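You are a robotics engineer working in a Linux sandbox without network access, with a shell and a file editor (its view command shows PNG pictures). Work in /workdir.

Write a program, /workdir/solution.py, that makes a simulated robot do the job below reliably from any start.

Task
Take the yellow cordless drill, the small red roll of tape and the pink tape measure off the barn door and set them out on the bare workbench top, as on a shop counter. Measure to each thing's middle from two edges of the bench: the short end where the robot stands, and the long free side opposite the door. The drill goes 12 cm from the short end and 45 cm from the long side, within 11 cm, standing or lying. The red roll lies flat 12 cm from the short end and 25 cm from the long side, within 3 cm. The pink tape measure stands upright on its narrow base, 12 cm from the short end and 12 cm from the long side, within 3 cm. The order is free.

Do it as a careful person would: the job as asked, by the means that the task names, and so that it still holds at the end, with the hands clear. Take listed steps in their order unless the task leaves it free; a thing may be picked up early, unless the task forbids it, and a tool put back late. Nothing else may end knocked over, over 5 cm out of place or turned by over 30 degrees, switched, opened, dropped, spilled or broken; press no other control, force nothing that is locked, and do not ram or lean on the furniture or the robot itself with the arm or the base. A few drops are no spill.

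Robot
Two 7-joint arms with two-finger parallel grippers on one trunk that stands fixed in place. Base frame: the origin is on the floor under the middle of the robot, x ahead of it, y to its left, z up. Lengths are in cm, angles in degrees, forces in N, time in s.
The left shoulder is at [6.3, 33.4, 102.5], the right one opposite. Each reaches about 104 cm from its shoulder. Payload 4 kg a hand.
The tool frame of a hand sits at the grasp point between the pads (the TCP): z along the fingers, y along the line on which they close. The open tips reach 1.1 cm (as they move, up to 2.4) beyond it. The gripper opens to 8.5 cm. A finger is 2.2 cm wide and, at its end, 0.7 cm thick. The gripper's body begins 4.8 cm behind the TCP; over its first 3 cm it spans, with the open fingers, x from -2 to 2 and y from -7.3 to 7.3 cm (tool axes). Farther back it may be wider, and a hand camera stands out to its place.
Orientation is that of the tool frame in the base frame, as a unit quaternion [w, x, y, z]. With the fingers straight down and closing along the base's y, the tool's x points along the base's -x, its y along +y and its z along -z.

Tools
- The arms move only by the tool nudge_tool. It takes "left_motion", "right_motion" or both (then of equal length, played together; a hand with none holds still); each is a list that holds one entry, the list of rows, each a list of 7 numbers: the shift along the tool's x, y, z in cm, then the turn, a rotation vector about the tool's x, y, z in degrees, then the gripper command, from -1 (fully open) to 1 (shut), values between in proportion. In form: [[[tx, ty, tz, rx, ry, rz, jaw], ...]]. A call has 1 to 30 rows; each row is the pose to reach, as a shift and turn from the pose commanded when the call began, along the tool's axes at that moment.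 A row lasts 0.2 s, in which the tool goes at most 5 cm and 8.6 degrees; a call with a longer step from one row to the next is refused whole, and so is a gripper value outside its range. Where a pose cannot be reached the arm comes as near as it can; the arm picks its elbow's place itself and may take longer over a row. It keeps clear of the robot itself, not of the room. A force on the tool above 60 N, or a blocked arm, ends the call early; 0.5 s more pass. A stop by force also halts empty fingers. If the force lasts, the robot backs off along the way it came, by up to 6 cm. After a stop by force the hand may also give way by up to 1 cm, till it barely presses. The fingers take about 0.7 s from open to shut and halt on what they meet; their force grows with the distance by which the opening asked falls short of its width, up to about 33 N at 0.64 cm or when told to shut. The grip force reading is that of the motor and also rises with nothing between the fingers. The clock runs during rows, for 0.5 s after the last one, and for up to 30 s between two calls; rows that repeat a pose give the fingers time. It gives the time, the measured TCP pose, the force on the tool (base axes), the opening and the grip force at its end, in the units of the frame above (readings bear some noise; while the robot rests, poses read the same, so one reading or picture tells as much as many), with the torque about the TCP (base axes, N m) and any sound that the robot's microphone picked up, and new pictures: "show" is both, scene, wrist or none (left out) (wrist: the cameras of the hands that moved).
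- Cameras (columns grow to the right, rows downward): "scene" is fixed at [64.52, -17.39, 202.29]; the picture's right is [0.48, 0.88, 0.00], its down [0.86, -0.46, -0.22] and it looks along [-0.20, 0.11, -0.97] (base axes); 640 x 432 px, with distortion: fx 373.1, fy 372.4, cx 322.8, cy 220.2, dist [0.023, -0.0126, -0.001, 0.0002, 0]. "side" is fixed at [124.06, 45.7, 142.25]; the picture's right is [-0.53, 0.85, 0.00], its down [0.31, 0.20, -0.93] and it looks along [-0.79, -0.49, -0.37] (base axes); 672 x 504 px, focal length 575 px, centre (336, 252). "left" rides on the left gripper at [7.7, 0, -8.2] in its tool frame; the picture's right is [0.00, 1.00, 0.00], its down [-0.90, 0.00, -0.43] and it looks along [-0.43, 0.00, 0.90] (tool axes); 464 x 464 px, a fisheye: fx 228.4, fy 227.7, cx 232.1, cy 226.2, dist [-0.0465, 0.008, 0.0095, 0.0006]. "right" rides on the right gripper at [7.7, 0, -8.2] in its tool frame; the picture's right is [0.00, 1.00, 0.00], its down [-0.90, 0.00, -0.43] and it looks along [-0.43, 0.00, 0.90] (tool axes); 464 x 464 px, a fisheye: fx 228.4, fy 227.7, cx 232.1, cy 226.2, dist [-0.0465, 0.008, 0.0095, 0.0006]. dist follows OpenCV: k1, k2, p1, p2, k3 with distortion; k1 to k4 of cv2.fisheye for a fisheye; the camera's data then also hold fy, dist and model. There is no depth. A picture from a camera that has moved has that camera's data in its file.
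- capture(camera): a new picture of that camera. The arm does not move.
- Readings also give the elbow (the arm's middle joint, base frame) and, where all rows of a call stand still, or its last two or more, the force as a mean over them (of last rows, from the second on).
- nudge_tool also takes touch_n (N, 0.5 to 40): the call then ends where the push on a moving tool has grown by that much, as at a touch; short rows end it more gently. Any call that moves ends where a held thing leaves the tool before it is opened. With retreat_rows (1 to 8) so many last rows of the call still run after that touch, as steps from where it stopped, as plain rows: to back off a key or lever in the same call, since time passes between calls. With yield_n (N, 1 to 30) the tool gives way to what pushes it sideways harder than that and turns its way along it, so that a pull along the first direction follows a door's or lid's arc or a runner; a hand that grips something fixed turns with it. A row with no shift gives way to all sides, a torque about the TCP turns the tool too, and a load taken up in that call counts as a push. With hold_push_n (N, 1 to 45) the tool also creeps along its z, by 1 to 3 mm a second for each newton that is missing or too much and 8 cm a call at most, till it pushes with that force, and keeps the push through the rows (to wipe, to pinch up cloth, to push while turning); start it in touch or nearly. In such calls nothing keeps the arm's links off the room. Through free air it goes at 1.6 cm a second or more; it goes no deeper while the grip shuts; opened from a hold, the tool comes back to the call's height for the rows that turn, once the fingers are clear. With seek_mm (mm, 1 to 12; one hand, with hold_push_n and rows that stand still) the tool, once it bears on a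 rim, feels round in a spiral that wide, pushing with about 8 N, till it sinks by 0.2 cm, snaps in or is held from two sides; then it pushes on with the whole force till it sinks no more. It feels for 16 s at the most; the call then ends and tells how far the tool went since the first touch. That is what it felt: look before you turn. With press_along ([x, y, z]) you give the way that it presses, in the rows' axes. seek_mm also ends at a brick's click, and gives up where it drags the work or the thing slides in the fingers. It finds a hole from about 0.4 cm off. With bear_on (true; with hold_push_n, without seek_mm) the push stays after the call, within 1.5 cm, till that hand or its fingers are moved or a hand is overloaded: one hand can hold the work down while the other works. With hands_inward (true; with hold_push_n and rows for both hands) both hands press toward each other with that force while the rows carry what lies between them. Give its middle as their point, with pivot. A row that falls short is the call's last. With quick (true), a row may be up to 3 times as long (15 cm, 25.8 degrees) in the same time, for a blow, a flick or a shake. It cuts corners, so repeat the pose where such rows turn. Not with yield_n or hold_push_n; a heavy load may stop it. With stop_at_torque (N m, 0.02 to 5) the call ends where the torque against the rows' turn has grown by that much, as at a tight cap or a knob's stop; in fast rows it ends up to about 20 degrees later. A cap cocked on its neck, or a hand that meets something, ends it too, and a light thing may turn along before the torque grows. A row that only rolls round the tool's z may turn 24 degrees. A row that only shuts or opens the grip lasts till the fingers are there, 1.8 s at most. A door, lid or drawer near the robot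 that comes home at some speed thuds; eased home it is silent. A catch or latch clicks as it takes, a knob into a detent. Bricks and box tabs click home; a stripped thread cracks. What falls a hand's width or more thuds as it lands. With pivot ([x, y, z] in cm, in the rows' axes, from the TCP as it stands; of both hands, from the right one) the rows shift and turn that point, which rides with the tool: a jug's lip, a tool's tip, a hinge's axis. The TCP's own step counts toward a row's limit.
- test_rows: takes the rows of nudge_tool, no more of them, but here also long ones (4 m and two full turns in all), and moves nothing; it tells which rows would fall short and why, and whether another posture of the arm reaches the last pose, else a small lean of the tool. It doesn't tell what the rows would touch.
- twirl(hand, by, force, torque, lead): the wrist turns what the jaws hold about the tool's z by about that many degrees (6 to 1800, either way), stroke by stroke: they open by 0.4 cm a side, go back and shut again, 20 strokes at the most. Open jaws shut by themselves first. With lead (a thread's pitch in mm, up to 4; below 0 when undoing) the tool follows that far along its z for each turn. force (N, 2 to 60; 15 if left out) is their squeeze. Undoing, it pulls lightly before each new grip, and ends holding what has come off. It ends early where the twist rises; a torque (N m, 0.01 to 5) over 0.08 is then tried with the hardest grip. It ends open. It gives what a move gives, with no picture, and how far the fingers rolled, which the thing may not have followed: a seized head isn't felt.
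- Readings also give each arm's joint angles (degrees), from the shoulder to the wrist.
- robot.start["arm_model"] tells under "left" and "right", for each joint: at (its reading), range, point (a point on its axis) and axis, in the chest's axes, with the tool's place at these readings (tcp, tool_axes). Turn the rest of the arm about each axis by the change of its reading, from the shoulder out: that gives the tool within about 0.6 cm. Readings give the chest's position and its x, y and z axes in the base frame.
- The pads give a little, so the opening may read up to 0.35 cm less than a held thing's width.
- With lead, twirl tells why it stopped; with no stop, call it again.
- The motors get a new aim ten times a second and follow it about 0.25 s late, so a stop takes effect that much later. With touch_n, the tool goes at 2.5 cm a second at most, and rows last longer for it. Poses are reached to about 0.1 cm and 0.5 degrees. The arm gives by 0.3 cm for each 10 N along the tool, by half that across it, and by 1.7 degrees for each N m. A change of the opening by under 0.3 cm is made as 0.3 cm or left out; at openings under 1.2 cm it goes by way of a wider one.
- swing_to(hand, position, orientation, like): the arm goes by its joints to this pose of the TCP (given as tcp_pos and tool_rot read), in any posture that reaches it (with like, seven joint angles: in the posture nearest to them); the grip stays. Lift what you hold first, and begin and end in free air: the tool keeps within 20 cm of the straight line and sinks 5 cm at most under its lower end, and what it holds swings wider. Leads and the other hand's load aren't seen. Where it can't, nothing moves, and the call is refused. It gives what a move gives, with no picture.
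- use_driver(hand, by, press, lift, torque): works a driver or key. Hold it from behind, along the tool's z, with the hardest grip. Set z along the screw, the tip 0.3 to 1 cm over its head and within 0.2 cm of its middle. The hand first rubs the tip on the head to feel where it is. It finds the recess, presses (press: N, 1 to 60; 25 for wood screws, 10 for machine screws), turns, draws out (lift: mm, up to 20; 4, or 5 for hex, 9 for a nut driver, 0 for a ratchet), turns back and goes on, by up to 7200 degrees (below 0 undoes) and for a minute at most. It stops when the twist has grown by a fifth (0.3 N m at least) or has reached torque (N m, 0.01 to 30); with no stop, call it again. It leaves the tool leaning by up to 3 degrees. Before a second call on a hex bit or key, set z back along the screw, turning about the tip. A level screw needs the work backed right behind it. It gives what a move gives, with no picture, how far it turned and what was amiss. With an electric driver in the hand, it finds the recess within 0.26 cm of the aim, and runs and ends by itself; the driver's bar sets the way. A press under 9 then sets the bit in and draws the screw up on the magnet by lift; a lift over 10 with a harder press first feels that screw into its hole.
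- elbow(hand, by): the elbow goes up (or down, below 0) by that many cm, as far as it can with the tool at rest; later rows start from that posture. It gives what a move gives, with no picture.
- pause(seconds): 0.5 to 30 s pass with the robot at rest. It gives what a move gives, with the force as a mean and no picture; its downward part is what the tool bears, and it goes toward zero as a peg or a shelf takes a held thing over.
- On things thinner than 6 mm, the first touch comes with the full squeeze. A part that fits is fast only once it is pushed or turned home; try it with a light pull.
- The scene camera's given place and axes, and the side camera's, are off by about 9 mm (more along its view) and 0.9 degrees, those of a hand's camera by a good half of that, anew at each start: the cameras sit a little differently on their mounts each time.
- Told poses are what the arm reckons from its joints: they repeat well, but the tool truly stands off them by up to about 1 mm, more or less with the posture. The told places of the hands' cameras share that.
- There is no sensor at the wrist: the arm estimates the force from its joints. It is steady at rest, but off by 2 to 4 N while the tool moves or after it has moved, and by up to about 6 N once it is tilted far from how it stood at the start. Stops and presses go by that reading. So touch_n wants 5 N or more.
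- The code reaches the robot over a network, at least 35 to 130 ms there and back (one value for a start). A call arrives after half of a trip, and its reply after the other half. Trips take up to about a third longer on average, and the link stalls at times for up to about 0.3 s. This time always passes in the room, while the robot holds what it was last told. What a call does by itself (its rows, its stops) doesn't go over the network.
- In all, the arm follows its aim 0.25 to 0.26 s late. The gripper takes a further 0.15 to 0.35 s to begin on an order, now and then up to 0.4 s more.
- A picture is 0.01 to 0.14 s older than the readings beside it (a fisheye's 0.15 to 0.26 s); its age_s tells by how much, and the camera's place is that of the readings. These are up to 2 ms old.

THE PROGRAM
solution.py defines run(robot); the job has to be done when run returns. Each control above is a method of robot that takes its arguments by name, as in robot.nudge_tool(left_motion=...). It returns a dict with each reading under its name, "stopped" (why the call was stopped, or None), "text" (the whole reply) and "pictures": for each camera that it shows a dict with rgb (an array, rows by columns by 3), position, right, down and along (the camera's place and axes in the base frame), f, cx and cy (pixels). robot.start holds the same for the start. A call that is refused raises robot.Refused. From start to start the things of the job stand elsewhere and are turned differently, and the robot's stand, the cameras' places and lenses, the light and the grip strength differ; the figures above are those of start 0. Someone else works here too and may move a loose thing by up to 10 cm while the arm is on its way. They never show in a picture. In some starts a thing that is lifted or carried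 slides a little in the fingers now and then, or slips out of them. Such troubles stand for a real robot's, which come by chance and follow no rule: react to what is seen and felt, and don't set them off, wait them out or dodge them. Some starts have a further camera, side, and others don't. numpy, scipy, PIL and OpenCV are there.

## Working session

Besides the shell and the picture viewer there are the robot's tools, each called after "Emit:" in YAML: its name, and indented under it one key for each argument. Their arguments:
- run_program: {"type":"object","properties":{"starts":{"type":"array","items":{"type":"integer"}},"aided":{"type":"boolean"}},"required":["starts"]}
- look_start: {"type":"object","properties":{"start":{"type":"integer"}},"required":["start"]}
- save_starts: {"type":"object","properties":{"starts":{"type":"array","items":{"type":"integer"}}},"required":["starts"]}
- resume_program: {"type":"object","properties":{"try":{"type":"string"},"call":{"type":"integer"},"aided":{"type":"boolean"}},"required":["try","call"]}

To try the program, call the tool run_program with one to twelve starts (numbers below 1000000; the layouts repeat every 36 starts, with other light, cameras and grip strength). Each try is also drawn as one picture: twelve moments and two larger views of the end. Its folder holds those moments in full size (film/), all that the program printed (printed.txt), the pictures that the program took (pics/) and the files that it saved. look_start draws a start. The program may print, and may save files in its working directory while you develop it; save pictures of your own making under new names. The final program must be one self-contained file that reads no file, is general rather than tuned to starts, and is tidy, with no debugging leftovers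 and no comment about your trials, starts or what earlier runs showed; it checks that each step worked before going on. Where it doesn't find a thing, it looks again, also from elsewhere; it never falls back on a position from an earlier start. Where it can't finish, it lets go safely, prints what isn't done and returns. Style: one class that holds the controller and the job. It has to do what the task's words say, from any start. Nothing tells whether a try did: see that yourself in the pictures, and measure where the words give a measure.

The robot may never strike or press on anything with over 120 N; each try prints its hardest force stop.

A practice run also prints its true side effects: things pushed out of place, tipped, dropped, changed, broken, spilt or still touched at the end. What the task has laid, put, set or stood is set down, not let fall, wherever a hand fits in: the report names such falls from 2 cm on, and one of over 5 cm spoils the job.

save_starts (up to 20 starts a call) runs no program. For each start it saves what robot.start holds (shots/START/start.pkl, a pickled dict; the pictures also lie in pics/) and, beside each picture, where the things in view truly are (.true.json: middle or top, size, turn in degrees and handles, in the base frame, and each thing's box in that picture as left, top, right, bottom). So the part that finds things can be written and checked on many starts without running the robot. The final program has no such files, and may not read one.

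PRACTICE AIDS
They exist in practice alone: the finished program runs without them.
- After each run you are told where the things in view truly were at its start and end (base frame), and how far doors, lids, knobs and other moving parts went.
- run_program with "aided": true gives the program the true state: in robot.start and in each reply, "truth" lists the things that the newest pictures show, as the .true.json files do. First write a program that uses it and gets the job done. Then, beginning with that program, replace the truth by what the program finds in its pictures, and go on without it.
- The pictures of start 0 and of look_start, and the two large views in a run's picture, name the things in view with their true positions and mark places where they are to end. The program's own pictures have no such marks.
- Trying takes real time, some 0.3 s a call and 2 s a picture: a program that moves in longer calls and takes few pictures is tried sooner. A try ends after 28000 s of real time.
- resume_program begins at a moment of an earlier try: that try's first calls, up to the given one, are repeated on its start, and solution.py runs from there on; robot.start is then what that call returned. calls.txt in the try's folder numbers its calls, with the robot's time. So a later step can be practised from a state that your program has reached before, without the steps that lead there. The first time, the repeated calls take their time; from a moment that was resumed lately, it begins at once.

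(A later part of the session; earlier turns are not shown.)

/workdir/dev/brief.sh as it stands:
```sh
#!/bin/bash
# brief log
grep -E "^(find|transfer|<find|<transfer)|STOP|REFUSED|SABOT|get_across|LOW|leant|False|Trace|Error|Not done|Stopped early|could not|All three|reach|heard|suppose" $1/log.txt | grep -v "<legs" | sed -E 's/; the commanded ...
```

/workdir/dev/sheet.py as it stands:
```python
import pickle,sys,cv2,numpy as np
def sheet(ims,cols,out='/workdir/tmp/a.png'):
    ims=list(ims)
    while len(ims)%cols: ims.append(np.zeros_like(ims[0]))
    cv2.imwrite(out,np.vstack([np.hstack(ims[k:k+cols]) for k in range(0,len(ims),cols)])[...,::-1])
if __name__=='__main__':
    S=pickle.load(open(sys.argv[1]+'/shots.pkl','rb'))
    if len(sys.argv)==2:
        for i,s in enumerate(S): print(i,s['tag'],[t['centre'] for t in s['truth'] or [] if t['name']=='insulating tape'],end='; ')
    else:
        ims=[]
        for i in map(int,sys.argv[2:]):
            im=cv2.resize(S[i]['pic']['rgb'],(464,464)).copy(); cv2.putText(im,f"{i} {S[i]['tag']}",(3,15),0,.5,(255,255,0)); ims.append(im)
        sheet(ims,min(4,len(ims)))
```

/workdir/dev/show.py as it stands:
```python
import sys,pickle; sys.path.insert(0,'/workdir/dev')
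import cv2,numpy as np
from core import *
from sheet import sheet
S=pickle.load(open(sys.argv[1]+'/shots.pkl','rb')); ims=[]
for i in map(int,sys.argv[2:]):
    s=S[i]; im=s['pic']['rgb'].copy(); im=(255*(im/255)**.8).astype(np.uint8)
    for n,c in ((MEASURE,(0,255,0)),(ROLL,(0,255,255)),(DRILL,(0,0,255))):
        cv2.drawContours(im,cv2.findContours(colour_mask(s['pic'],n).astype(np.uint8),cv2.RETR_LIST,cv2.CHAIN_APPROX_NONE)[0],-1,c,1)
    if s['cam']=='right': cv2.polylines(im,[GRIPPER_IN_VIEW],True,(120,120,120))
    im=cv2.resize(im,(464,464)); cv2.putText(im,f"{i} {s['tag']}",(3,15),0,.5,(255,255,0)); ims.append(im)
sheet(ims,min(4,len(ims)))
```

Emit:
run_program:
  starts: [14,15,18,19,20,23,37,38,42,43,48,57]
  aided: true

```text
start 14: the program ran to its end; ended at 1186 s after 774 calls; force stops 0; side effects: none; picture: runs/011_start14/film.png
truly, at the start (base frame, cm): cordless drill middle [34.8, -44.1, 105.4], turned 112.0 degrees; workbench top top [144.0, 0.6, 86.0], turned 90.0 degrees; insulating tape middle [73.4, -40.6, 91.3], turned 24.0 degrees; tape measure middle [82.9, -39.2, 93.9], turned 90.0 degrees; drill gear slider middle [34.4, -44.2, 116.2], slid to 0.0 (shut 0.0, open 1.2); drill clutch collar middle [41.5, -41.4, 112.6], turned to 0.0 degrees (shut 0.0, open 240.0); drill chuck middle [45.1, -40.0, 112.6], turned to -0.0 degrees (shut 0.0, open 360.0); chuck sleeve middle [45.2, -39.9, 112.6], turned to 0.0 degrees (shut 0.0, open 180.0); drill direction switch middle [35.0, -43.5, 108.9], slid to 0.5 (shut -0.5, open 0.5); drill trigger middle [36.4, -43.5, 106.7], slid to -0.0 (shut 0.0, open 0.9); 35 mm Forstner bit middle [49.2, -38.3, 112.6], turned 112.0 degrees; black battery pack release key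 middle [39.8, -42.1, 95.3], turned to -0.0 degrees (shut 0.0, open 9.0); black battery pack middle [35.5, -43.8, 93.0], turned 112.0 degrees; hex bolt middle [76.2, 1.8, 88.8], turned 107.0 degrees; hex nut middle [76.8, -3.8, 86.4], turned 90.0 degrees
truly, at the end (base frame, cm): cordless drill middle [36.6, -67.2, 105.4], turned 41.0 degrees; workbench top top [144.0, 0.6, 86.0], turned 90.0 degrees; insulating tape middle [73.4, -40.6, 91.3], turned 24.0 degrees; tape measure middle [82.8, -39.4, 93.9], turned 88.0 degrees
truly, parts that move: drill gear slider slides from 0 (shut) to 12 (open) mm: 0 at the start, 0 to 0 on the way, 0 at the end; drill clutch collar turns from 0 (shut) to 240 (open) degrees: 0 at the start, 0 to 0 on the way, -0 at the end; drill chuck turns from 0 (shut) to 360 (open) degrees: -0 at the start, -0 to -0 on the way, -0 at the end; chuck sleeve turns from 0 (shut) to 180 (open) degrees: 0 at the start, 0 to 0 on the way, -0 at the end; drill direction switch slides from -5 (shut) to 5 (open) mm: 5 at the start, 5 to 5 on the way, 5 at the end; drill trigger slides from 0 (shut) to 9 (open) mm: -0 at the start, -0 to -0 on the way, -0 at the end; black battery pack release key turns from 0 (shut) to 9 (open) degrees: -0 at the start, -0 to -0 on the way, -0 at the end
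missing ['drill', 'roll of tape', 'tape measure'] t 1185.4

start 15: the program ran to its end; ended at 314 s after 186 calls; force stops 0; side effects: none; picture: runs/011_start15/film.png
truly, at the start (base frame, cm): cordless drill middle [34.7, -29.1, 105.4], turned 112.0 degrees; workbench top top [144.0, 15.5, 86.0], turned 90.0 degrees; insulating tape middle [54.3, -24.6, 91.3], turned 160.0 degrees; tape measure middle [93.2, -21.5, 93.9], turned 90.0 degrees; drill chuck middle [45.0, -25.0, 112.6], turned to -0.0 degrees (shut 0.0, open 360.0); chuck sleeve middle [45.2, -24.9, 112.6], turned to 0.0 degrees (shut 0.0, open 180.0); drill clutch collar middle [41.5, -26.4, 112.6], turned to 0.0 degrees (shut 0.0, open 240.0); 35 mm Forstner bit middle [49.2, -23.3, 112.6], turned 112.0 degrees; drill gear slider middle [34.4, -29.3, 116.2], slid to 0.0 (shut 0.0, open 1.2); drill direction switch middle [35.0, -28.5, 108.9], slid to 0.5 (shut -0.5, open 0.5); drill trigger middle [36.4, -28.5, 106.7], slid to -0.0 (shut 0.0, open 0.9); black battery pack release key middle [39.7, -27.1, 95.3], turned to -0.0 degrees (shut 0.0, open 9.0); black battery pack middle [35.5, -28.8, 93.0], turned 112.0 degrees
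truly, at the end (base frame, cm): cordless drill middle [60.6, -0.3, 101.0], turned 121.0 degrees; workbench top top [144.0, 15.5, 86.0], turned 90.0 degrees; insulating tape middle [60.8, 19.8, 86.9], turned -166.0 degrees; tape measure middle [60.9, 32.8, 89.5], turned 141.0 degrees; drill gear slider middle [60.3, -0.5, 111.8], slid to 0.0 (shut 0.0, open 1.2); drill direction switch middle [60.7, 0.4, 104.5], slid to 0.5 (shut -0.5, open 0.5); drill clutch collar middle [66.8, 3.5, 108.2], turned to 0.0 degrees (shut 0.0, open 240.0); drill trigger middle [62.1, 0.6, 102.3], slid to -0.0 (shut 0.0, open 0.9); drill chuck middle [70.1, 5.4, 108.2], turned to 0.0 degrees (shut 0.0, open 360.0); chuck sleeve middle [70.3, 5.5, 108.2], turned to 0.0 degrees (shut 0.0, open 180.0); 35 mm Forstner bit middle [73.9, 7.7, 108.2], turned 121.0 degrees; black battery pack release key middle [65.2, 2.5, 90.9], turned to -0.0 degrees (shut 0.0, open 9.0); black battery pack middle [61.3, 0.2, 88.6], turned 121.0 degrees
truly, parts that move: drill chuck turns from 0 (shut) to 360 (open) degrees: -0 at the start, -0 to -0 on the way, 0 at the end; chuck sleeve turns from 0 (shut) to 180 (open) degrees: 0 at the start, 0 to 0 on the way, 0 at the end; drill clutch collar turns from 0 (shut) to 240 (open) degrees: 0 at the start, 0 to 0 on the way, 0 at the end; drill gear slider slides from 0 (shut) to 12 (open) mm: 0 at the start, 0 to 0 on the way, 0 at the end; drill direction switch slides from -5 (shut) to 5 (open) mm: 5 at the start, 5 to 5 on the way, 5 at the end; drill trigger slides from 0 (shut) to 9 (open) mm: -0 at the start, -0 to -0 on the way, -0 at the end; black battery pack release key turns from 0 (shut) to 9 (open) degrees: -0 at the start, -0 to -0 on the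 way, -0 at the end
missing [] t 313.7

start 18: the program ran to its end; ended at 403 s after 252 calls; force stops 0; side effects: none; picture: runs/011_start18/film.png
truly, at the start (base frame, cm): cordless drill middle [34.8, -34.1, 105.4], turned 112.0 degrees; insulating tape middle [74.1, -28.1, 91.3], turned -30.0 degrees; tape measure middle [81.8, -24.4, 93.9], turned 90.0 degrees; drill gear slider middle [34.4, -34.2, 116.2], slid to 0.0 (shut 0.0, open 1.2); drill clutch collar middle [41.5, -31.4, 112.6], turned to 0.0 degrees (shut 0.0, open 240.0); drill chuck middle [45.0, -30.0, 112.6], turned to -0.0 degrees (shut 0.0, open 360.0); chuck sleeve middle [45.2, -29.9, 112.6], turned to 0.0 degrees (shut 0.0, open 180.0); drill direction switch middle [35.0, -33.5, 108.9], slid to 0.5 (shut -0.5, open 0.5); 35 mm Forstner bit middle [49.2, -28.3, 112.6], turned 112.0 degrees; drill trigger middle [36.4, -33.5, 106.7], slid to -0.0 (shut 0.0, open 0.9); black battery pack release key middle [39.8, -32.1, 95.3], turned to -0.0 degrees (shut 0.0, open 9.0); black battery pack middle [35.5, -33.8, 93.0], turned 112.0 degrees
truly, at the end (base frame, cm): cordless drill middle [60.1, -5.3, 101.0], turned 118.0 degrees; workbench top top [144.0, 10.6, 86.0], turned 90.0 degrees; insulating tape middle [59.9, 14.4, 86.9], turned 1.0 degrees; tape measure middle [60.8, 28.2, 89.5], turned 139.0 degrees; drill gear slider middle [59.7, -5.4, 111.8], slid to 0.0 (shut 0.0, open 1.2); drill clutch collar middle [66.5, -1.9, 108.2], turned to 0.0 degrees (shut 0.0, open 240.0); drill trigger middle [61.6, -4.5, 102.3], slid to -0.0 (shut 0.0, open 0.9); drill chuck middle [69.9, -0.1, 108.2], turned to 0.0 degrees (shut 0.0, open 360.0); chuck sleeve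 middle [70.0, 0.0, 108.2], turned to 0.0 degrees (shut 0.0, open 180.0); 35 mm Forstner bit middle [73.8, 2.0, 108.2], turned 118.0 degrees; black battery pack release key middle [64.8, -2.7, 90.9], turned to -0.0 degrees (shut 0.0, open 9.0); black battery pack middle [60.8, -4.9, 88.6], turned 118.0 degrees
truly, parts that move: drill gear slider slides from 0 (shut) to 12 (open) mm: 0 at the start, 0 to 0 on the way, 0 at the end; drill clutch collar turns from 0 (shut) to 240 (open) degrees: 0 at the start, 0 to 0 on the way, 0 at the end; drill chuck turns from 0 (shut) to 360 (open) degrees: -0 at the start, -0 to -0 on the way, 0 at the end; chuck sleeve turns from 0 (shut) to 180 (open) degrees: 0 at the start, 0 to 0 on the way, 0 at the end; drill direction switch slides from -5 (shut) to 5 (open) mm: 5 at the start, 5 to 5 on the way, 5 at the end; drill trigger slides from 0 (shut) to 9 (open) mm: -0 at the start, -0 to -0 on the way, -0 at the end; black battery pack release key turns from 0 (shut) to 9 (open) degrees: -0 at the start, -0 to -0 on the way, -0 at the end
missing [] t 403.4

start 19: the program ran to its end; ended at 412 s after 256 calls; force stops 0; side effects: none; picture: runs/011_start19/film.png
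truly, at the start (base frame, cm): cordless drill middle [39.8, -34.1, 105.4], turned 112.0 degrees; insulating tape middle [69.6, -24.5, 91.3], turned -108.0 degrees; tape measure middle [91.3, -29.0, 93.9], turned 90.0 degrees; drill gear slider middle [39.4, -34.2, 116.2], slid to 0.0 (shut 0.0, open 1.2); drill clutch collar middle [46.5, -31.4, 112.6], turned to 0.0 degrees (shut 0.0, open 240.0); drill direction switch middle [40.0, -33.5, 108.9], slid to 0.5 (shut -0.5, open 0.5); drill chuck middle [50.0, -29.9, 112.6], turned to -0.0 degrees (shut 0.0, open 360.0); chuck sleeve middle [50.2, -29.9, 112.6], turned to 0.0 degrees (shut 0.0, open 180.0); drill trigger middle [41.4, -33.5, 106.7], slid to -0.0 (shut 0.0, open 0.9); 35 mm Forstner bit middle [54.2, -28.3, 112.6], turned 112.0 degrees; black battery pack release key middle [44.8, -32.1, 95.3], turned to -0.0 degrees (shut 0.0, open 9.0); black battery pack middle [40.5, -33.8, 93.0], turned 112.0 degrees
truly, at the end (base frame, cm): cordless drill middle [64.6, -5.7, 101.0], turned 115.0 degrees; workbench top top [149.0, 10.6, 86.0], turned 90.0 degrees; insulating tape middle [65.7, 14.8, 86.9], turned -72.0 degrees; tape measure middle [66.2, 28.2, 89.5], turned 133.0 degrees; drill gear slider middle [64.3, -5.8, 111.8], slid to 0.0 (shut 0.0, open 1.2); drill direction switch middle [64.8, -5.0, 104.5], slid to 0.5 (shut -0.5, open 0.5); drill clutch collar middle [71.2, -2.6, 108.2], turned to 0.0 degrees (shut 0.0, open 240.0); drill trigger middle [66.2, -4.9, 102.3], slid to -0.0 (shut 0.0, open 0.9); drill chuck middle [74.6, -1.0, 108.2], turned to 0.0 degrees (shut 0.0, open 360.0); chuck sleeve middle [74.8, -0.9, 108.2], turned to 0.0 degrees (shut 0.0, open 180.0); 35 mm Forstner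 bit middle [78.7, 0.9, 108.2], turned 115.0 degrees; black battery pack release key middle [69.5, -3.4, 90.9], turned to -0.0 degrees (shut 0.0, open 9.0); black battery pack middle [65.3, -5.3, 88.6], turned 115.0 degrees
truly, parts that move: drill gear slider slides from 0 (shut) to 12 (open) mm: 0 at the start, 0 to 0 on the way, 0 at the end; drill clutch collar turns from 0 (shut) to 240 (open) degrees: 0 at the start, 0 to 0 on the way, 0 at the end; drill direction switch slides from -5 (shut) to 5 (open) mm: 5 at the start, 5 to 5 on the way, 5 at the end; drill chuck turns from 0 (shut) to 360 (open) degrees: -0 at the start, -0 to -0 on the way, 0 at the end; chuck sleeve turns from 0 (shut) to 180 (open) degrees: 0 at the start, 0 to 0 on the way, 0 at the end; drill trigger slides from 0 (shut) to 9 (open) mm: -0 at the start, -0 to -0 on the way, -0 at the end; black battery pack release key turns from 0 (shut) to 9 (open) degrees: -0 at the start, -0 to -0 on the way, -0 at the end
missing [] t 411.6

start 20: the program ran to its end; ended at 337 s after 200 calls; force stops 0; side effects: none; picture: runs/011_start20/film.png
truly, at the start (base frame, cm): cordless drill middle [34.8, -29.1, 105.4], turned 112.0 degrees; insulating tape middle [69.9, -18.7, 91.3], turned -58.0 degrees; tape measure middle [86.3, -21.6, 93.9], turned 90.0 degrees; drill chuck middle [45.0, -25.0, 112.6], turned to -0.0 degrees (shut 0.0, open 360.0); chuck sleeve middle [45.2, -24.9, 112.6], turned to 0.0 degrees (shut 0.0, open 180.0); drill clutch collar middle [41.5, -26.4, 112.6], turned to 0.0 degrees (shut 0.0, open 240.0); 35 mm Forstner bit middle [49.2, -23.3, 112.6], turned 112.0 degrees; drill gear slider middle [34.4, -29.2, 116.2], slid to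 0.0 (shut 0.0, open 1.2); drill direction switch middle [35.0, -28.5, 108.9], slid to 0.5 (shut -0.5, open 0.5); drill trigger middle [36.4, -28.5, 106.7], slid to -0.0 (shut 0.0, open 0.9); black battery pack release key middle [39.8, -27.1, 95.3], turned to -0.0 degrees (shut 0.0, open 9.0); black battery pack middle [35.5, -28.8, 93.0], turned 112.0 degrees
truly, at the end (base frame, cm): cordless drill middle [60.6, -0.1, 101.0], turned 121.0 degrees; workbench top top [144.0, 15.6, 86.0], turned 90.0 degrees; insulating tape middle [60.6, 20.0, 86.9], turned -23.0 degrees; tape measure middle [60.6, 33.1, 89.5], turned 142.0 degrees; drill gear slider middle [60.3, -0.2, 111.8], slid to 0.0 (shut 0.0, open 1.2); drill direction switch middle [60.8, 0.6, 104.5], slid to 0.5 (shut -0.5, open 0.5); drill clutch collar middle [66.9, 3.7, 108.2], turned to 0.0 degrees (shut 0.0, open 240.0); drill trigger middle [62.1, 0.8, 102.3], slid to -0.0 (shut 0.0, open 0.9); drill chuck middle [70.2, 5.6, 108.2], turned to 0.0 degrees (shut 0.0, open 360.0); chuck sleeve middle [70.3, 5.7, 108.2], turned to 0.0 degrees (shut 0.0, open 180.0); 35 mm Forstner bit middle [74.0, 7.9, 108.2], turned 121.0 degrees; black battery pack release key middle [65.3, 2.7, 90.9], turned to -0.0 degrees (shut 0.0, open 9.0); black battery pack middle [61.4, 0.4, 88.6], turned 121.0 degrees
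truly, parts that move: drill chuck turns from 0 (shut) to 360 (open) degrees: -0 at the start, -0 to -0 on the way, 0 at the end; chuck sleeve turns from 0 (shut) to 180 (open) degrees: 0 at the start, 0 to 0 on the way, 0 at the end; drill clutch collar turns from 0 (shut) to 240 (open) degrees: 0 at the start, 0 to 0 on the way, 0 at the end; drill gear slider slides from 0 (shut) to 12 (open) mm: 0 at the start, 0 to 0 on the way, 0 at the end; drill direction switch slides from -5 (shut) to 5 (open) mm: 5 at the start, 5 to 5 on the way, 5 at the end; drill trigger slides from 0 (shut) to 9 (open) mm: -0 at the start, -0 to -0 on the way, -0 at the end; black battery pack release key turns from 0 (shut) to 9 (open) degrees: -0 at the start, -0 to -0 on the way, -0 at the end
missing [] t 337.2

start 23: the program ran to its end; ended at 372 s after 214 calls; force stops 0; side effects: none; picture: runs/011_start23/film.png
truly, at the start (base frame, cm): cordless drill middle [30.1, -34.2, 105.4], turned 112.0 degrees; workbench top top [139.0, 10.6, 86.0], turned 90.0 degrees; insulating tape middle [56.6, -30.1, 91.3], turned -88.0 degrees; tape measure middle [78.4, -30.0, 93.9], turned 90.0 degrees; drill gear slider middle [29.8, -34.4, 116.2], slid to 0.0 (shut 0.0, open 1.2); drill clutch collar middle [36.9, -31.5, 112.6], turned to 0.0 degrees (shut 0.0, open 240.0); drill chuck middle [40.4, -30.1, 112.6], turned to -0.0 degrees (shut 0.0, open 360.0); chuck sleeve middle [40.5, -30.0, 112.6], turned to 0.0 degrees (shut 0.0, open 180.0); 35 mm Forstner bit middle [44.5, -28.4, 112.6], turned 112.0 degrees; drill direction switch middle [30.4, -33.6, 108.9], slid to 0.5 (shut -0.5, open 0.5); drill trigger middle [31.7, -33.6, 106.7], slid to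 -0.0 (shut 0.0, open 0.9); black battery pack release key middle [35.1, -32.2, 95.3], turned to -0.0 degrees (shut 0.0, open 9.0); black battery pack middle [30.9, -33.9, 93.0], turned 112.0 degrees; hex bolt middle [71.2, 11.8, 88.8], turned 107.0 degrees
truly, at the end (base frame, cm): cordless drill middle [54.2, -5.9, 101.0], turned 120.0 degrees; workbench top top [139.0, 10.6, 86.0], turned 90.0 degrees; insulating tape middle [55.9, 14.9, 86.9], turned -48.0 degrees; tape measure middle [55.7, 27.7, 89.5], turned 141.0 degrees; drill gear slider middle [53.9, -6.1, 111.8], slid to 0.0 (shut 0.0, open 1.2); drill direction switch middle [54.3, -5.3, 104.5], slid to 0.5 (shut -0.5, open 0.5); drill clutch collar middle [60.5, -2.3, 108.2], turned to 0.0 degrees (shut 0.0, open 240.0); drill chuck middle [63.8, -0.4, 108.2], turned to 0.0 degrees (shut 0.0, open 360.0); chuck sleeve middle [64.0, -0.4, 108.2], turned to 0.0 degrees (shut 0.0, open 180.0); drill trigger middle [55.7, -5.1, 102.3], slid to -0.0 (shut 0.0, open 0.9); 35 mm Forstner bit middle [67.7, 1.7, 108.2], turned 120.0 degrees; black battery pack release key middle [58.9, -3.3, 90.9], turned to -0.0 degrees (shut 0.0, open 9.0); black battery pack middle [54.9, -5.5, 88.6], turned 120.0 degrees
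truly, parts that move: drill gear slider slides from 0 (shut) to 12 (open) mm: 0 at the start, 0 to 0 on the way, 0 at the end; drill clutch collar turns from 0 (shut) to 240 (open) degrees: 0 at the start, 0 to 0 on the way, 0 at the end; drill chuck turns from 0 (shut) to 360 (open) degrees: -0 at the start, -0 to -0 on the way, 0 at the end; chuck sleeve turns from 0 (shut) to 180 (open) degrees: 0 at the start, 0 to 0 on the way, 0 at the end; drill direction switch slides from -5 (shut) to 5 (open) mm: 5 at the start, 5 to 5 on the way, 5 at the end; drill trigger slides from 0 (shut) to 9 (open) mm: -0 at the start, -0 to -0 on the way, -0 at the end; black battery pack release key turns from 0 (shut) to 9 (open) degrees: -0 at the start, -0 to -0 on the way, -0 at the end
missing [] t 372.0

start 37: the program ran to its end; ended at 334 s after 182 calls; force stops 0; side effects: none; picture: runs/011_start37/film.png
truly, at the start (base frame, cm): cordless drill middle [7.5, -55.8, 105.4], turned 67.0 degrees; workbench top top [116.3, -101.5, 86.0], turned 45.0 degrees; insulating tape middle [38.8, -80.3, 91.3], turned -15.0 degrees; tape measure middle [54.3, -86.7, 93.9], turned 45.0 degrees; drill gear slider middle [7.2, -55.6, 116.2], slid to 0.0 (shut 0.0, open 1.2); drill clutch collar middle [14.2, -58.6, 112.6], turned to 0.0 degrees (shut 0.0, open 240.0); drill chuck middle [17.7, -60.1, 112.6], turned to -0.0 degrees (shut 0.0, open 360.0); chuck sleeve middle [17.8, -60.2, 112.6], turned to 0.0 degrees (shut 0.0, open 180.0); drill direction switch middle [8.1, -55.5, 108.9], slid to 0.5 (shut -0.5, open 0.5); drill trigger middle [9.1, -56.5, 106.7], slid to -0.0 (shut 0.0, open 0.9); 35 mm Forstner bit middle [21.8, -61.8, 112.6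], turned 67.0 degrees; black battery pack release key middle [12.5, -57.9, 95.3], turned to -0.0 degrees (shut 0.0, open 9.0); black battery pack middle [8.3, -56.1, 93.0], turned 67.0 degrees
truly, at the end (base frame, cm): cordless drill middle [46.3, -53.4, 101.0], turned 64.0 degrees; workbench top top [116.3, -101.5, 86.0], turned 45.0 degrees; insulating tape middle [60.8, -39.5, 86.9], turned 33.0 degrees; tape measure middle [69.8, -30.1, 89.5], turned 93.0 degrees; drill gear slider middle [46.0, -53.3, 111.8], slid to 0.0 (shut 0.0, open 1.2); drill direction switch middle [46.9, -53.2, 104.5], slid to 0.5 (shut -0.5, open 0.5); drill clutch collar middle [52.9, -56.6, 108.2], turned to -0.0 degrees (shut 0.0, open 240.0); drill trigger middle [47.9, -54.2, 102.3], slid to -0.0 (shut 0.0, open 0.9); drill chuck middle [56.3, -58.3, 108.2], turned to -0.0 degrees (shut 0.0, open 360.0); chuck sleeve middle [56.4, -58.4, 108.2], turned to -0.0 degrees (shut 0.0, open 180.0); 35 mm Forstner bit middle [60.3, -60.2, 108.2], turned 64.0 degrees; black battery pack release key middle [51.2, -55.8, 90.9], turned to -0.0 degrees (shut 0.0, open 9.0); black battery pack middle [47.1, -53.8, 88.6], turned 64.0 degrees
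truly, parts that move: drill gear slider slides from 0 (shut) to 12 (open) mm: 0 at the start, 0 to 0 on the way, 0 at the end; drill clutch collar turns from 0 (shut) to 240 (open) degrees: 0 at the start, 0 to 0 on the way, -0 at the end; drill chuck turns from 0 (shut) to 360 (open) degrees: -0 at the start, -0 to -0 on the way, -0 at the end; chuck sleeve turns from 0 (shut) to 180 (open) degrees: 0 at the start, 0 to 0 on the way, -0 at the end; drill direction switch slides from -5 (shut) to 5 (open) mm: 5 at the start, 5 to 5 on the way, 5 at the end; drill trigger slides from 0 (shut) to 9 (open) mm: -0 at the start, -0 to -0 on the way, -0 at the end; black battery pack release key turns from 0 (shut) to 9 (open) degrees: -0 at the start, -0 to -0 on the way, -0 at the end
missing [] t 333.8

start 38: the program ran to its end; ended at 412 s after 257 calls; force stops 0; side effects: none; picture: runs/011_start38/film.png
truly, at the start (base frame, cm): cordless drill middle [39.8, -44.1, 105.4], turned 112.0 degrees; insulating tape middle [66.5, -39.7, 91.3], turned -152.0 degrees; tape measure middle [79.8, -36.1, 93.9], turned 90.0 degrees; drill gear slider middle [39.4, -44.2, 116.2], slid to 0.0 (shut 0.0, open 1.2); drill direction switch middle [40.0, -43.5, 108.9], slid to 0.5 (shut -0.5, open 0.5); drill clutch collar middle [46.5, -41.4, 112.6], turned to 0.0 degrees (shut 0.0, open 240.0); drill chuck middle [50.1, -39.9, 112.6], turned to -0.0 degrees (shut 0.0, open 360.0); chuck sleeve middle [50.2, -39.9, 112.6], turned to 0.0 degrees (shut 0.0, open 180.0); drill trigger middle [41.4, -43.5, 106.7], slid to -0.0 (shut 0.0, open 0.9); 35 mm Forstner bit middle [54.2, -38.3, 112.6], turned 112.0 degrees; black battery pack release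 key middle [44.8, -42.1, 95.3], turned to -0.0 degrees (shut 0.0, open 9.0); black battery pack middle [40.5, -43.8, 93.0], turned 112.0 degrees
truly, at the end (base frame, cm): cordless drill middle [65.7, -15.2, 101.0], turned 106.0 degrees; workbench top top [149.0, 0.6, 86.0], turned 90.0 degrees; insulating tape middle [65.7, 4.9, 86.9], turned -108.0 degrees; tape measure middle [65.6, 17.9, 89.5], turned 131.0 degrees; drill gear slider middle [65.3, -15.2, 111.8], slid to 0.0 (shut 0.0, open 1.2); drill direction switch middle [66.0, -14.6, 104.5], slid to 0.5 (shut -0.5, open 0.5); drill clutch collar middle [72.7, -13.2, 108.2], turned to 0.0 degrees (shut 0.0, open 240.0); drill trigger middle [67.4, -14.7, 102.3], slid to -0.0 (shut 0.0, open 0.9); drill chuck middle [76.4, -12.2, 108.2], turned to 0.0 degrees (shut 0.0, open 360.0); chuck sleeve middle [76.5, -12.1, 108.2], turned to 0.0 degrees (shut 0.0, open 180.0); 35 mm Forstner bit middle [80.7, -11.0, 108.2], turned 106.0 degrees; black battery pack release key middle [70.9, -13.7, 90.9], turned to -0.0 degrees (shut 0.0, open 9.0); black battery pack middle [66.5, -14.9, 88.6], turned 106.0 degrees
truly, parts that move: drill gear slider slides from 0 (shut) to 12 (open) mm: 0 at the start, 0 to 0 on the way, 0 at the end; drill direction switch slides from -5 (shut) to 5 (open) mm: 5 at the start, 5 to 5 on the way, 5 at the end; drill clutch collar turns from 0 (shut) to 240 (open) degrees: 0 at the start, 0 to 0 on the way, 0 at the end; drill chuck turns from 0 (shut) to 360 (open) degrees: -0 at the start, -0 to -0 on the way, 0 at the end; chuck sleeve turns from 0 (shut) to 180 (open) degrees: 0 at the start, 0 to 0 on the way, 0 at the end; drill trigger slides from 0 (shut) to 9 (open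) mm: -0 at the start, -0 to -0 on the way, -0 at the end; black battery pack release key turns from 0 (shut) to 9 (open) degrees: -0 at the start, -0 to -0 on the way, -0 at the end
missing [] t 411.6

start 42: the program ran to its end; ended at 368 s after 211 calls; force stops 0; side effects: none; picture: runs/011_start42/film.png
truly, at the start (base frame, cm): cordless drill middle [29.8, -29.3, 105.4], turned 114.0 degrees; insulating tape middle [49.3, -20.5, 91.3], turned 150.0 degrees; tape measure middle [92.0, -23.8, 93.9], turned 90.0 degrees; drill chuck middle [40.0, -24.8, 112.6], turned to -0.0 degrees (shut 0.0, open 360.0); chuck sleeve middle [40.1, -24.8, 112.6], turned to 0.0 degrees (shut 0.0, open 180.0); drill clutch collar middle [36.5, -26.4, 112.6], turned to 0.0 degrees (shut 0.0, open 240.0); 35 mm Forstner bit middle [44.0, -23.1, 112.6], turned 114.0 degrees; drill gear slider middle [29.5, -29.5, 116.2], slid to 0.0 (shut 0.0, open 1.2); drill direction switch middle [30.0, -28.7, 108.9], slid to 0.5 (shut -0.5, open 0.5); drill trigger middle [31.4, -28.6, 106.7], slid to -0.0 (shut 0.0, open 0.9); black battery pack release key middle [34.8, -27.1, 95.3], turned to -0.0 degrees (shut 0.0, open 9.0); black battery pack middle [30.6, -29.0, 93.0], turned 114.0 degrees
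truly, at the end (base frame, cm): cordless drill middle [54.5, -0.9, 101.0], turned 124.0 degrees; workbench top top [139.0, 15.6, 86.0], turned 90.0 degrees; insulating tape middle [55.8, 19.9, 86.9], turned -179.0 degrees; tape measure middle [55.7, 32.8, 89.5], turned 143.0 degrees; drill gear slider middle [54.2, -1.1, 111.8], slid to 0.0 (shut 0.0, open 1.2); drill clutch collar middle [60.6, 3.1, 108.2], turned to 0.0 degrees (shut 0.0, open 240.0); drill direction switch middle [54.6, -0.2, 104.5], slid to 0.5 (shut -0.5, open 0.5); drill chuck middle [63.8, 5.3, 108.2], turned to 0.0 degrees (shut 0.0, open 360.0); chuck sleeve middle [63.9, 5.3, 108.2], turned to 0.0 degrees (shut 0.0, open 180.0); drill trigger middle [56.0, 0.1, 102.3], slid to -0.0 (shut 0.0, open 0.9); 35 mm Forstner bit middle [67.5, 7.7, 108.2], turned 124.0 degrees; black battery pack release key middle [59.0, 2.1, 90.9], turned to -0.0 degrees (shut 0.0, open 9.0); black battery pack middle [55.2, -0.4, 88.6], turned 124.0 degrees
truly, parts that move: drill chuck turns from 0 (shut) to 360 (open) degrees: -0 at the start, -0 to -0 on the way, 0 at the end; chuck sleeve turns from 0 (shut) to 180 (open) degrees: 0 at the start, 0 to 0 on the way, 0 at the end; drill clutch collar turns from 0 (shut) to 240 (open) degrees: 0 at the start, 0 to 0 on the way, 0 at the end; drill gear slider slides from 0 (shut) to 12 (open) mm: 0 at the start, 0 to 0 on the way, 0 at the end; drill direction switch slides from -5 (shut) to 5 (open) mm: 5 at the start, 5 to 5 on the way, 5 at the end; drill trigger slides from 0 (shut) to 9 (open) mm: -0 at the start, -0 to -0 on the way, -0 at the end; black battery pack release key turns from 0 (shut) to 9 (open) degrees: -0 at the start, -0 to -0 on the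 way, -0 at the end; hanger wheel turns from 0 (shut) to 360 (open) degrees: 0 at the start, 0 to 0 on the way, 0 at the end
missing [] t 367.8

start 43: the program ran to its end; ended at 384 s after 227 calls; force stops 0; side effects: none; picture: runs/011_start43/film.png
truly, at the start (base frame, cm): cordless drill middle [4.0, -52.2, 105.4], turned 67.0 degrees; workbench top top [112.8, -98.0, 86.0], turned 45.0 degrees; insulating tape middle [27.1, -68.0, 91.3], turned -171.0 degrees; tape measure middle [47.1, -90.9, 93.9], turned 45.0 degrees; drill clutch collar middle [10.7, -55.1, 112.6], turned to 0.0 degrees (shut 0.0, open 240.0); drill chuck middle [14.2, -56.6, 112.6], turned to -0.0 degrees (shut 0.0, open 360.0); chuck sleeve middle [14.3, -56.6, 112.6], turned to 0.0 degrees (shut 0.0, open 180.0); drill gear slider middle [3.6, -52.1, 116.2], slid to 0.0 (shut 0.0, open 1.2); 35 mm Forstner bit middle [18.3, -58.3, 112.6], turned 67.0 degrees; drill direction switch middle [4.6, -51.9, 108.9], slid to 0.5 (shut -0.5, open 0.5); drill trigger middle [5.6, -52.9, 106.7], slid to -0.0 (shut 0.0, open 0.9); black battery pack release key middle [8.9, -54.3, 95.3], turned to -0.0 degrees (shut 0.0, open 9.0); black battery pack middle [4.7, -52.6, 93.0], turned 67.0 degrees
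truly, at the end (base frame, cm): cordless drill middle [42.7, -50.1, 101.0], turned 66.0 degrees; workbench top top [112.8, -98.0, 86.0], turned 45.0 degrees; insulating tape middle [57.1, -36.1, 86.9], turned -116.0 degrees; tape measure middle [66.0, -27.1, 89.5], turned 96.0 degrees; drill gear slider middle [42.4, -49.9, 111.8], slid to 0.0 (shut 0.0, open 1.2); drill direction switch middle [43.3, -49.8, 104.5], slid to 0.5 (shut -0.5, open 0.5); drill clutch collar middle [49.3, -53.0, 108.2], turned to 0.0 degrees (shut 0.0, open 240.0); drill trigger middle [44.3, -50.8, 102.3], slid to -0.0 (shut 0.0, open 0.9); drill chuck middle [52.8, -54.6, 108.2], turned to 0.0 degrees (shut 0.0, open 360.0); chuck sleeve middle [53.0, -54.6, 108.2], turned to 0.0 degrees (shut 0.0, open 180.0); 35 mm Forstner bit middle [56.9, -56.4, 108.2], turned 66.0 degrees; black battery pack release key middle [47.6, -52.2, 90.9], turned to -0.0 degrees (shut 0.0, open 9.0); black battery pack middle [43.4, -50.4, 88.6], turned 66.0 degrees
truly, parts that move: drill clutch collar turns from 0 (shut) to 240 (open) degrees: 0 at the start, 0 to 0 on the way, 0 at the end; drill chuck turns from 0 (shut) to 360 (open) degrees: -0 at the start, -0 to -0 on the way, 0 at the end; chuck sleeve turns from 0 (shut) to 180 (open) degrees: 0 at the start, 0 to 0 on the way, 0 at the end; drill gear slider slides from 0 (shut) to 12 (open) mm: 0 at the start, 0 to 0 on the way, 0 at the end; drill direction switch slides from -5 (shut) to 5 (open) mm: 5 at the start, 5 to 5 on the way, 5 at the end; drill trigger slides from 0 (shut) to 9 (open) mm: -0 at the start, -0 to -0 on the way, -0 at the end; black battery pack release key turns from 0 (shut) to 9 (open) degrees: -0 at the start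, -0 to -0 on the way, -0 at the end
missing [] t 383.5

start 48: the program ran to its end; ended at 355 s after 201 calls; force stops 0; side effects: none; picture: runs/011_start48/film.png
truly, at the start (base frame, cm): cordless drill middle [39.7, -39.1, 105.4], turned 112.0 degrees; insulating tape middle [57.3, -27.9, 91.3], turned 75.0 degrees; tape measure middle [81.6, -36.2, 93.9], turned 90.0 degrees; drill gear slider middle [39.4, -39.3, 116.2], slid to 0.0 (shut 0.0, open 1.2); drill clutch collar middle [46.5, -36.4, 112.6], turned to 0.0 degrees (shut 0.0, open 240.0); drill direction switch middle [40.0, -38.5, 108.9], slid to 0.5 (shut -0.5, open 0.5); drill chuck middle [50.0, -35.0, 112.6], turned to -0.0 degrees (shut 0.0, open 360.0); chuck sleeve middle [50.2, -34.9, 112.6], turned to 0.0 degrees (shut 0.0, open 180.0); drill trigger middle [41.4, -38.5, 106.7], slid to -0.0 (shut 0.0, open 0.9); 35 mm Forstner bit middle [54.2, -33.3, 112.6], turned 112.0 degrees; black battery pack release key middle [44.7, -37.1, 95.3], turned to -0.0 degrees (shut 0.0, open 9.0); black battery pack middle [40.5, -38.8, 93.0], turned 112.0 degrees
truly, at the end (base frame, cm): cordless drill middle [65.5, -10.1, 101.0], turned 111.0 degrees; workbench top top [149.0, 5.5, 86.0], turned 90.0 degrees; insulating tape middle [65.7, 10.0, 86.9], turned 116.0 degrees; tape measure middle [65.7, 22.9, 89.5], turned 133.0 degrees; drill gear slider middle [65.2, -10.3, 111.8], slid to 0.0 (shut 0.0, open 1.2); drill direction switch middle [65.8, -9.5, 104.5], slid to 0.5 (shut -0.5, open 0.5); drill clutch collar middle [72.3, -7.6, 108.2], turned to 0.0 degrees (shut 0.0, open 240.0); drill trigger middle [67.2, -9.5, 102.3], slid to -0.0 (shut 0.0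, open 0.9); drill chuck middle [75.9, -6.2, 108.2], turned to 0.0 degrees (shut 0.0, open 360.0); chuck sleeve middle [76.1, -6.2, 108.2], turned to 0.0 degrees (shut 0.0, open 180.0); 35 mm Forstner bit middle [80.1, -4.7, 108.2], turned 111.0 degrees; black battery pack release key middle [70.6, -8.2, 90.9], turned to -0.0 degrees (shut 0.0, open 9.0); black battery pack middle [66.3, -9.8, 88.6], turned 111.0 degrees
truly, parts that move: drill gear slider slides from 0 (shut) to 12 (open) mm: 0 at the start, 0 to 0 on the way, 0 at the end; drill clutch collar turns from 0 (shut) to 240 (open) degrees: 0 at the start, 0 to 0 on the way, 0 at the end; drill direction switch slides from -5 (shut) to 5 (open) mm: 5 at the start, 5 to 5 on the way, 5 at the end; drill chuck turns from 0 (shut) to 360 (open) degrees: -0 at the start, -0 to -0 on the way, 0 at the end; chuck sleeve turns from 0 (shut) to 180 (open) degrees: 0 at the start, 0 to 0 on the way, 0 at the end; drill trigger slides from 0 (shut) to 9 (open) mm: -0 at the start, -0 to -0 on the way, -0 at the end; black battery pack release key turns from 0 (shut) to 9 (open) degrees: -0 at the start, -0 to -0 on the way, -0 at the end
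missing [] t 354.6

start 57: the program ran to its end; ended at 333 s after 187 calls; force stops 0; side effects: none; picture: runs/011_start57/film.png
truly, at the start (base frame, cm): cordless drill middle [39.8, -34.1, 105.4], turned 112.0 degrees; workbench top top [149.0, 10.6, 86.0], turned 90.0 degrees; insulating tape middle [74.6, -29.5, 91.3], turned 119.0 degrees; tape measure middle [93.1, -27.8, 93.9], turned 90.0 degrees; drill gear slider middle [39.4, -34.2, 116.2], slid to 0.0 (shut 0.0, open 1.2); drill direction switch middle [40.0, -33.5, 108.9], slid to 0.5 (shut -0.5, open 0.5); drill clutch collar middle [46.5, -31.4, 112.6], turned to 0.0 degrees (shut 0.0, open 240.0); drill trigger middle [41.4, -33.5, 106.7], slid to -0.0 (shut 0.0, open 0.9); drill chuck middle [50.0, -29.9, 112.6], turned to -0.0 degrees (shut 0.0, open 360.0); chuck sleeve middle [50.2, -29.9, 112.6], turned to 0.0 degrees (shut 0.0, open 180.0); 35 mm Forstner bit middle [54.2, -28.3, 112.6], turned 112.0 degrees; black battery pack release key middle [44.8, -32.1, 95.3], turned to -0.0 degrees (shut 0.0, open 9.0); black battery pack middle [40.5, -33.8, 93.0], turned 112.0 degrees
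truly, at the end (base frame, cm): cordless drill middle [65.6, -4.9, 101.0], turned 115.0 degrees; workbench top top [149.0, 10.6, 86.0], turned 90.0 degrees; insulating tape middle [65.8, 15.1, 86.9], turned 154.0 degrees; tape measure middle [65.6, 28.2, 89.5], turned 137.0 degrees; drill gear slider middle [65.3, -5.0, 111.8], slid to 0.0 (shut 0.0, open 1.2); drill direction switch middle [65.8, -4.2, 104.5], slid to 0.5 (shut -0.5, open 0.5); drill clutch collar middle [72.2, -1.8, 108.2], turned to 0.0 degrees (shut 0.0, open 240.0); drill trigger middle [67.2, -4.2, 102.3], slid to -0.0 (shut 0.0, open 0.9); drill chuck middle [75.7, -0.2, 108.2], turned to 0.0 degrees (shut 0.0, open 360.0); chuck sleeve middle [75.8, -0.1, 108.2], turned to 0.0 degrees (shut 0.0, open 180.0); 35 mm Forstner bit middle [79.7, 1.7, 108.2], turned 115.0 degrees; black battery pack release key middle [70.5, -2.6, 90.9], turned to -0.0 degrees (shut 0.0, open 9.0); black battery pack middle [66.4, -4.5, 88.6], turned 115.0 degrees
truly, parts that move: drill gear slider slides from 0 (shut) to 12 (open) mm: 0 at the start, 0 to 0 on the way, 0 at the end; drill direction switch slides from -5 (shut) to 5 (open) mm: 5 at the start, 5 to 5 on the way, 5 at the end; drill clutch collar turns from 0 (shut) to 240 (open) degrees: 0 at the start, 0 to 0 on the way, 0 at the end; drill trigger slides from 0 (shut) to 9 (open) mm: -0 at the start, -0 to -0 on the way, -0 at the end; drill chuck turns from 0 (shut) to 360 (open) degrees: -0 at the start, -0 to -0 on the way, 0 at the end; chuck sleeve turns from 0 (shut) to 180 (open) degrees: 0 at the start, 0 to 0 on the way, 0 at the end; black battery pack release key turns from 0 (shut) to 9 (open) degrees: -0 at the start, -0 to -0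 on the way, -0 at the end
missing [] t 332.7
```

```bash
cd /workdir; dev/brief.sh runs/011_start14 200 | head -60
```

```text
<suppose roll of tape pic8 0.0s: None 
<suppose tape measure pic8 0.0s: None 
<suppose drill pic9 0.0s: None 
find drill
<find drill pic11 0.1s: True uvz=[-13.78  73.79 112.6 ] yaw=22.6 up=1.00 err=[0.05 0.02 0.  ] dyaw=0.6 ttilt=90
transfer drill (-12, 97)
<transfer drill (-12, 97) pic16 0.2s: True uvz=[-12.11  97.22 112.61] yaw=-47.1 up=1.00 err=[ 0.14 -0.29  0.01] dyaw=1.9 ttilt=90
find roll of tape
<find roll of tape pic19 0.2s: True uvz=[24.77 70.38 91.35] yaw=-48.1 up=1.00 err=[ 0.06 -0.07  0.05] dyaw=-72.1 ttilt=0
find tape measure
  REFUSED swing_to it found no way there; nothing moved
<find tape measure pic21 0.3s: True uvz=[34.37 68.87 93.9 ] yaw=89.7 up=1.00 err=[ 0.01 -0.08  0.  ] dyaw=-0.3 ttilt=0
transfer roll of tape (12, 25)
  <confirm roll of tape 1.2 pic23 0.0s: False uvz=[24.77 70.38 91.35] yaw=-48.1 up=1.00 err=[ 0.06 -0.07  0.05] dyaw=-72.1 ttilt=0
 <approach roll of tape pic23 0.0s: False 
<transfer roll of tape (12, 25) pic23 0.1s: True uvz=[24.77 70.38 91.35] yaw=-48.1 up=1.00 err=[ 0.06 -0.07  0.05] dyaw=-72.1 ttilt=0
find roll of tape
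<find roll of tape pic26 0.2s: True uvz=[24.77 70.4  91.35] yaw=-0.2 up=1.00 err=[-0.01 -0.11  0.05] dyaw=-24.2 ttilt=0
transfer roll of tape (12, 25)
  <confirm roll of tape 1.2 pic28 0.0s: False uvz=[24.77 70.4  91.35] yaw=-0.2 up=1.00 err=[-0.01 -0.11  0.05] dyaw=-24.2 ttilt=0
 <approach roll of tape pic28 0.0s: False 
<transfer roll of tape (12, 25) pic28 0.1s: True uvz=[24.77 70.4  91.35] yaw=-0.2 up=1.00 err=[-0.01 -0.11  0.05] dyaw=-24.2 ttilt=0
find roll of tape
<find roll of tape pic31 0.2s: True uvz=[24.78 70.39 91.35] yaw=88.4 up=1.00 err=[-0.1  -0.    0.05] dyaw=64.4 ttilt=0
transfer roll of tape (12, 25)
  <confirm roll of tape 1.2 pic33 0.0s: False uvz=[24.78 70.39 91.35] yaw=88.4 up=1.00 err=[-0.1  -0.    0.05] dyaw=64.4 ttilt=0
 <approach roll of tape pic33 0.0s: False 
<transfer roll of tape (12, 25) pic33 0.1s: True uvz=[24.78 70.39 91.35] yaw=88.4 up=1.00 err=[-0.1  -0.    0.05] dyaw=64.4 ttilt=0
find roll of tape
  REFUSED swing_to it found no way there; nothing moved
<find roll of tape pic36 0.2s: True uvz=[24.78 70.38 91.35] yaw=-136.7 up=1.00 err=[0.06 0.06 0.05] dyaw=-160.7 ttilt=0
transfer roll of tape (12, 25)
  <confirm roll of tape 1.2 pic38 0.0s: False uvz=[24.78 70.38 91.35] yaw=-136.7 up=1.00 err=[0.06 0.06 0.05] dyaw=-160.7 ttilt=0
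 <approach roll of tape pic38 0.0s: False 
<transfer roll of tape (12, 25) pic38 0.1s: True uvz=[24.78 70.38 91.35] yaw=-136.7 up=1.00 err=[0.06 0.06 0.05] dyaw=-160.7 ttilt=0
find roll of tape
<find roll of tape pic41 0.2s: True uvz=[24.79 70.41 91.35] yaw=-46.7 up=1.00 err=[ 0.09 -0.08  0.05] dyaw=-70.7 ttilt=0
transfer roll of tape (12, 25)
  <confirm roll of tape 1.2 pic43 0.0s: False uvz=[24.79 70.41 91.35] yaw=-46.7 up=1.00 err=[ 0.09 -0.08  0.05] dyaw=-70.7 ttilt=0
 <approach roll of tape pic43 0.0s: False 
<transfer roll of tape (12, 25) pic43 0.1s: True uvz=[24.79 70.41 91.35] yaw=-46.7 up=1.00 err=[ 0.09 -0.08  0.05] dyaw=-70.7 ttilt=0
find roll of tape
<find roll of tape pic46 0.2s: True uvz=[24.76 70.38 91.35] yaw=-89.9 up=1.00 err=[ 0.09 -0.03  0.05] dyaw=-113.9 ttilt=0
transfer roll of tape (12, 25)
  <confirm roll of tape 1.2 pic48 0.0s: False uvz=[24.76 70.38 91.35] yaw=-89.9 up=1.00 err=[ 0.09 -0.03  0.05] dyaw=-113.9 ttilt=0
 <approach roll of tape pic48 0.0s: False 
<transfer roll of tape (12, 25) pic48 0.1s: True uvz=[24.76 70.38 91.35] yaw=-89.9 up=1.00 err=[ 0.09 -0.03  0.05] dyaw=-113.9 ttilt=0
find roll of tape
<find roll of tape pic51 0.1s: True uvz=[24.77 70.4  91.35] yaw=40.9 up=1.00 err=[-0.08 -0.07  0.05] dyaw=16.9 ttilt=0
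transfer roll of tape (12, 25)
  <confirm roll of tape 1.2 pic53 0.0s: False uvz=[24.77 70.4  91.35] yaw=40.9 up=1.00 err=[-0.08 -0.07  0.05] dyaw=16.9 ttilt=0
 <approach roll of tape pic53 0.0s: False 
<transfer roll of tape (12, 25) pic53 0.1s: True uvz=[24.77 70.4  91.35] yaw=40.9 up=1.00 err=[-0.08 -0.07  0.05] dyaw=16.9 ttilt=0
find roll of tape
<find roll of tape pic56 0.2s: True uvz=[24.77 70.37 91.35] yaw=88.1 up=1.00 err=[-0.08  0.02  0.05] dyaw=64.1 ttilt=0
transfer roll of tape (12, 25)
  <confirm roll of tape 1.2 pic58 0.0s: False uvz=[24.77 70.37 91.35] yaw=88.1 up=1.00 err=[-0.08  0.02  0.05] dyaw=64.1 ttilt=0
 <approach roll of tape pic58 0.0s: False 
<transfer roll of tape (12, 25) pic58 0.1s: True uvz=[24.77 70.37 91.35] yaw=88.1 up=1.00 err=[-0.08  0.02  0.05] dyaw=64.1 ttilt=0
find roll of tape
```

```bash
cd /workdir && grep -A12 -m1 "^transfer roll" runs/011_start14/log.txt | cut -c1-220; dev/brief.sh runs/011_start14 200 | tail -22; python3 dev/show.py runs/011_start14 18 23 28
```

```text
transfer roll of tape (12, 25)
 <choose roll of tape (12, 25) pic22 0.1s: {'cost': 0.0, 'place': [12, 25], 'yaw': -6.5, 'tilt': 20, 'point': [73.1, -40.7, 92.8], 'width': 6.1, 'pitch': 0.0, 'twist': 0} 
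 approach roll of tape
   #76 swing t=150.1 uvz=[ 19.82  69.83 105.95] F=[0.5, 1.0, -0.4] w=8.52 q=[-7, 30, 0, 67, 0, 63, 0]  
   misfit 0.400 whole 1.00
  <confirm roll of tape 1.2 pic23 0.0s: False uvz=[24.77 70.38 91.35] yaw=-48.1 up=1.00 err=[ 0.06 -0.07  0.05] dyaw=-72.1 ttilt=0
 <approach roll of tape pic23 0.0s: False 
<transfer roll of tape (12, 25) pic23 0.1s: True uvz=[24.77 70.38 91.35] yaw=-48.1 up=1.00 err=[ 0.06 -0.07  0.05] dyaw=-72.1 ttilt=0
find roll of tape
  #80 swing t=154.2 uvz=[ 18.56  76.75 104.62] F=[-2.1, 1.6, -0.7] w=8.52 q=[-28, 36, 1, 65, -35, 72, 26]  
  #83 swing t=159.8 uvz=[ 20.14  62.75 104.6 ] F=[2.0, -0.2, -1.0] w=8.52 q=[16, 36, 2, 64, 33, 72, -25]  
 <recognise roll of tape pic26 0.1s: 0.219 marks 0 views 2 
<find roll of tape pic26 0.2s: True uvz=[24.77 70.4  91.35] yaw=-0.2 up=1.00 err=[-0.01 -0.11  0.05] dyaw=-24.2 ttilt=0
<suppose tape measure pic293 0.0s: None 
find tape measure
<find tape measure pic295 0.3s: True uvz=[34.28 69.07 93.9 ] yaw=88.5 up=1.00 err=[ 0.01 -0.09  0.  ] dyaw=0.5 ttilt=0
<suppose tape measure pic296 0.0s: None 
find tape measure
<find tape measure pic298 0.3s: True uvz=[34.25 69.08 93.9 ] yaw=88.4 up=1.00 err=[ 0.   -0.07  0.  ] dyaw=0.4 ttilt=0
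<suppose tape measure pic299 0.0s: None 
find tape measure
<find tape measure pic301 0.3s: True uvz=[34.34 69.09 93.9 ] yaw=88.1 up=1.00 err=[-0.01 -0.15  0.  ] dyaw=0.1 ttilt=0
<suppose tape measure pic302 0.0s: None 
find tape measure
<find tape measure pic304 0.3s: True uvz=[34.25 69.09 93.9 ] yaw=88.5 up=1.00 err=[-0.   -0.06  0.  ] dyaw=0.5 ttilt=0
<suppose tape measure pic305 0.0s: None 
find tape measure
<find tape measure pic307 0.3s: True uvz=[34.32 69.07 93.9 ] yaw=88.0 up=1.00 err=[ 0.02 -0.14  0.  ] dyaw=0.0 ttilt=0
<suppose tape measure pic308 0.0s: None 
find tape measure
<find tape measure pic310 0.3s: True uvz=[34.28 69.06 93.9 ] yaw=88.6 up=1.00 err=[ 0.03 -0.09  0.  ] dyaw=0.6 ttilt=0
<suppose tape measure pic311 0.0s: None 
find tape measure
<find tape measure pic313 0.3s: True uvz=[34.31 69.12 93.9 ] yaw=88.1 up=1.00 err=[-0.03 -0.12  0.  ] dyaw=0.1 ttilt=0
Not done: drill, roll of tape, tape measure not in place.
```

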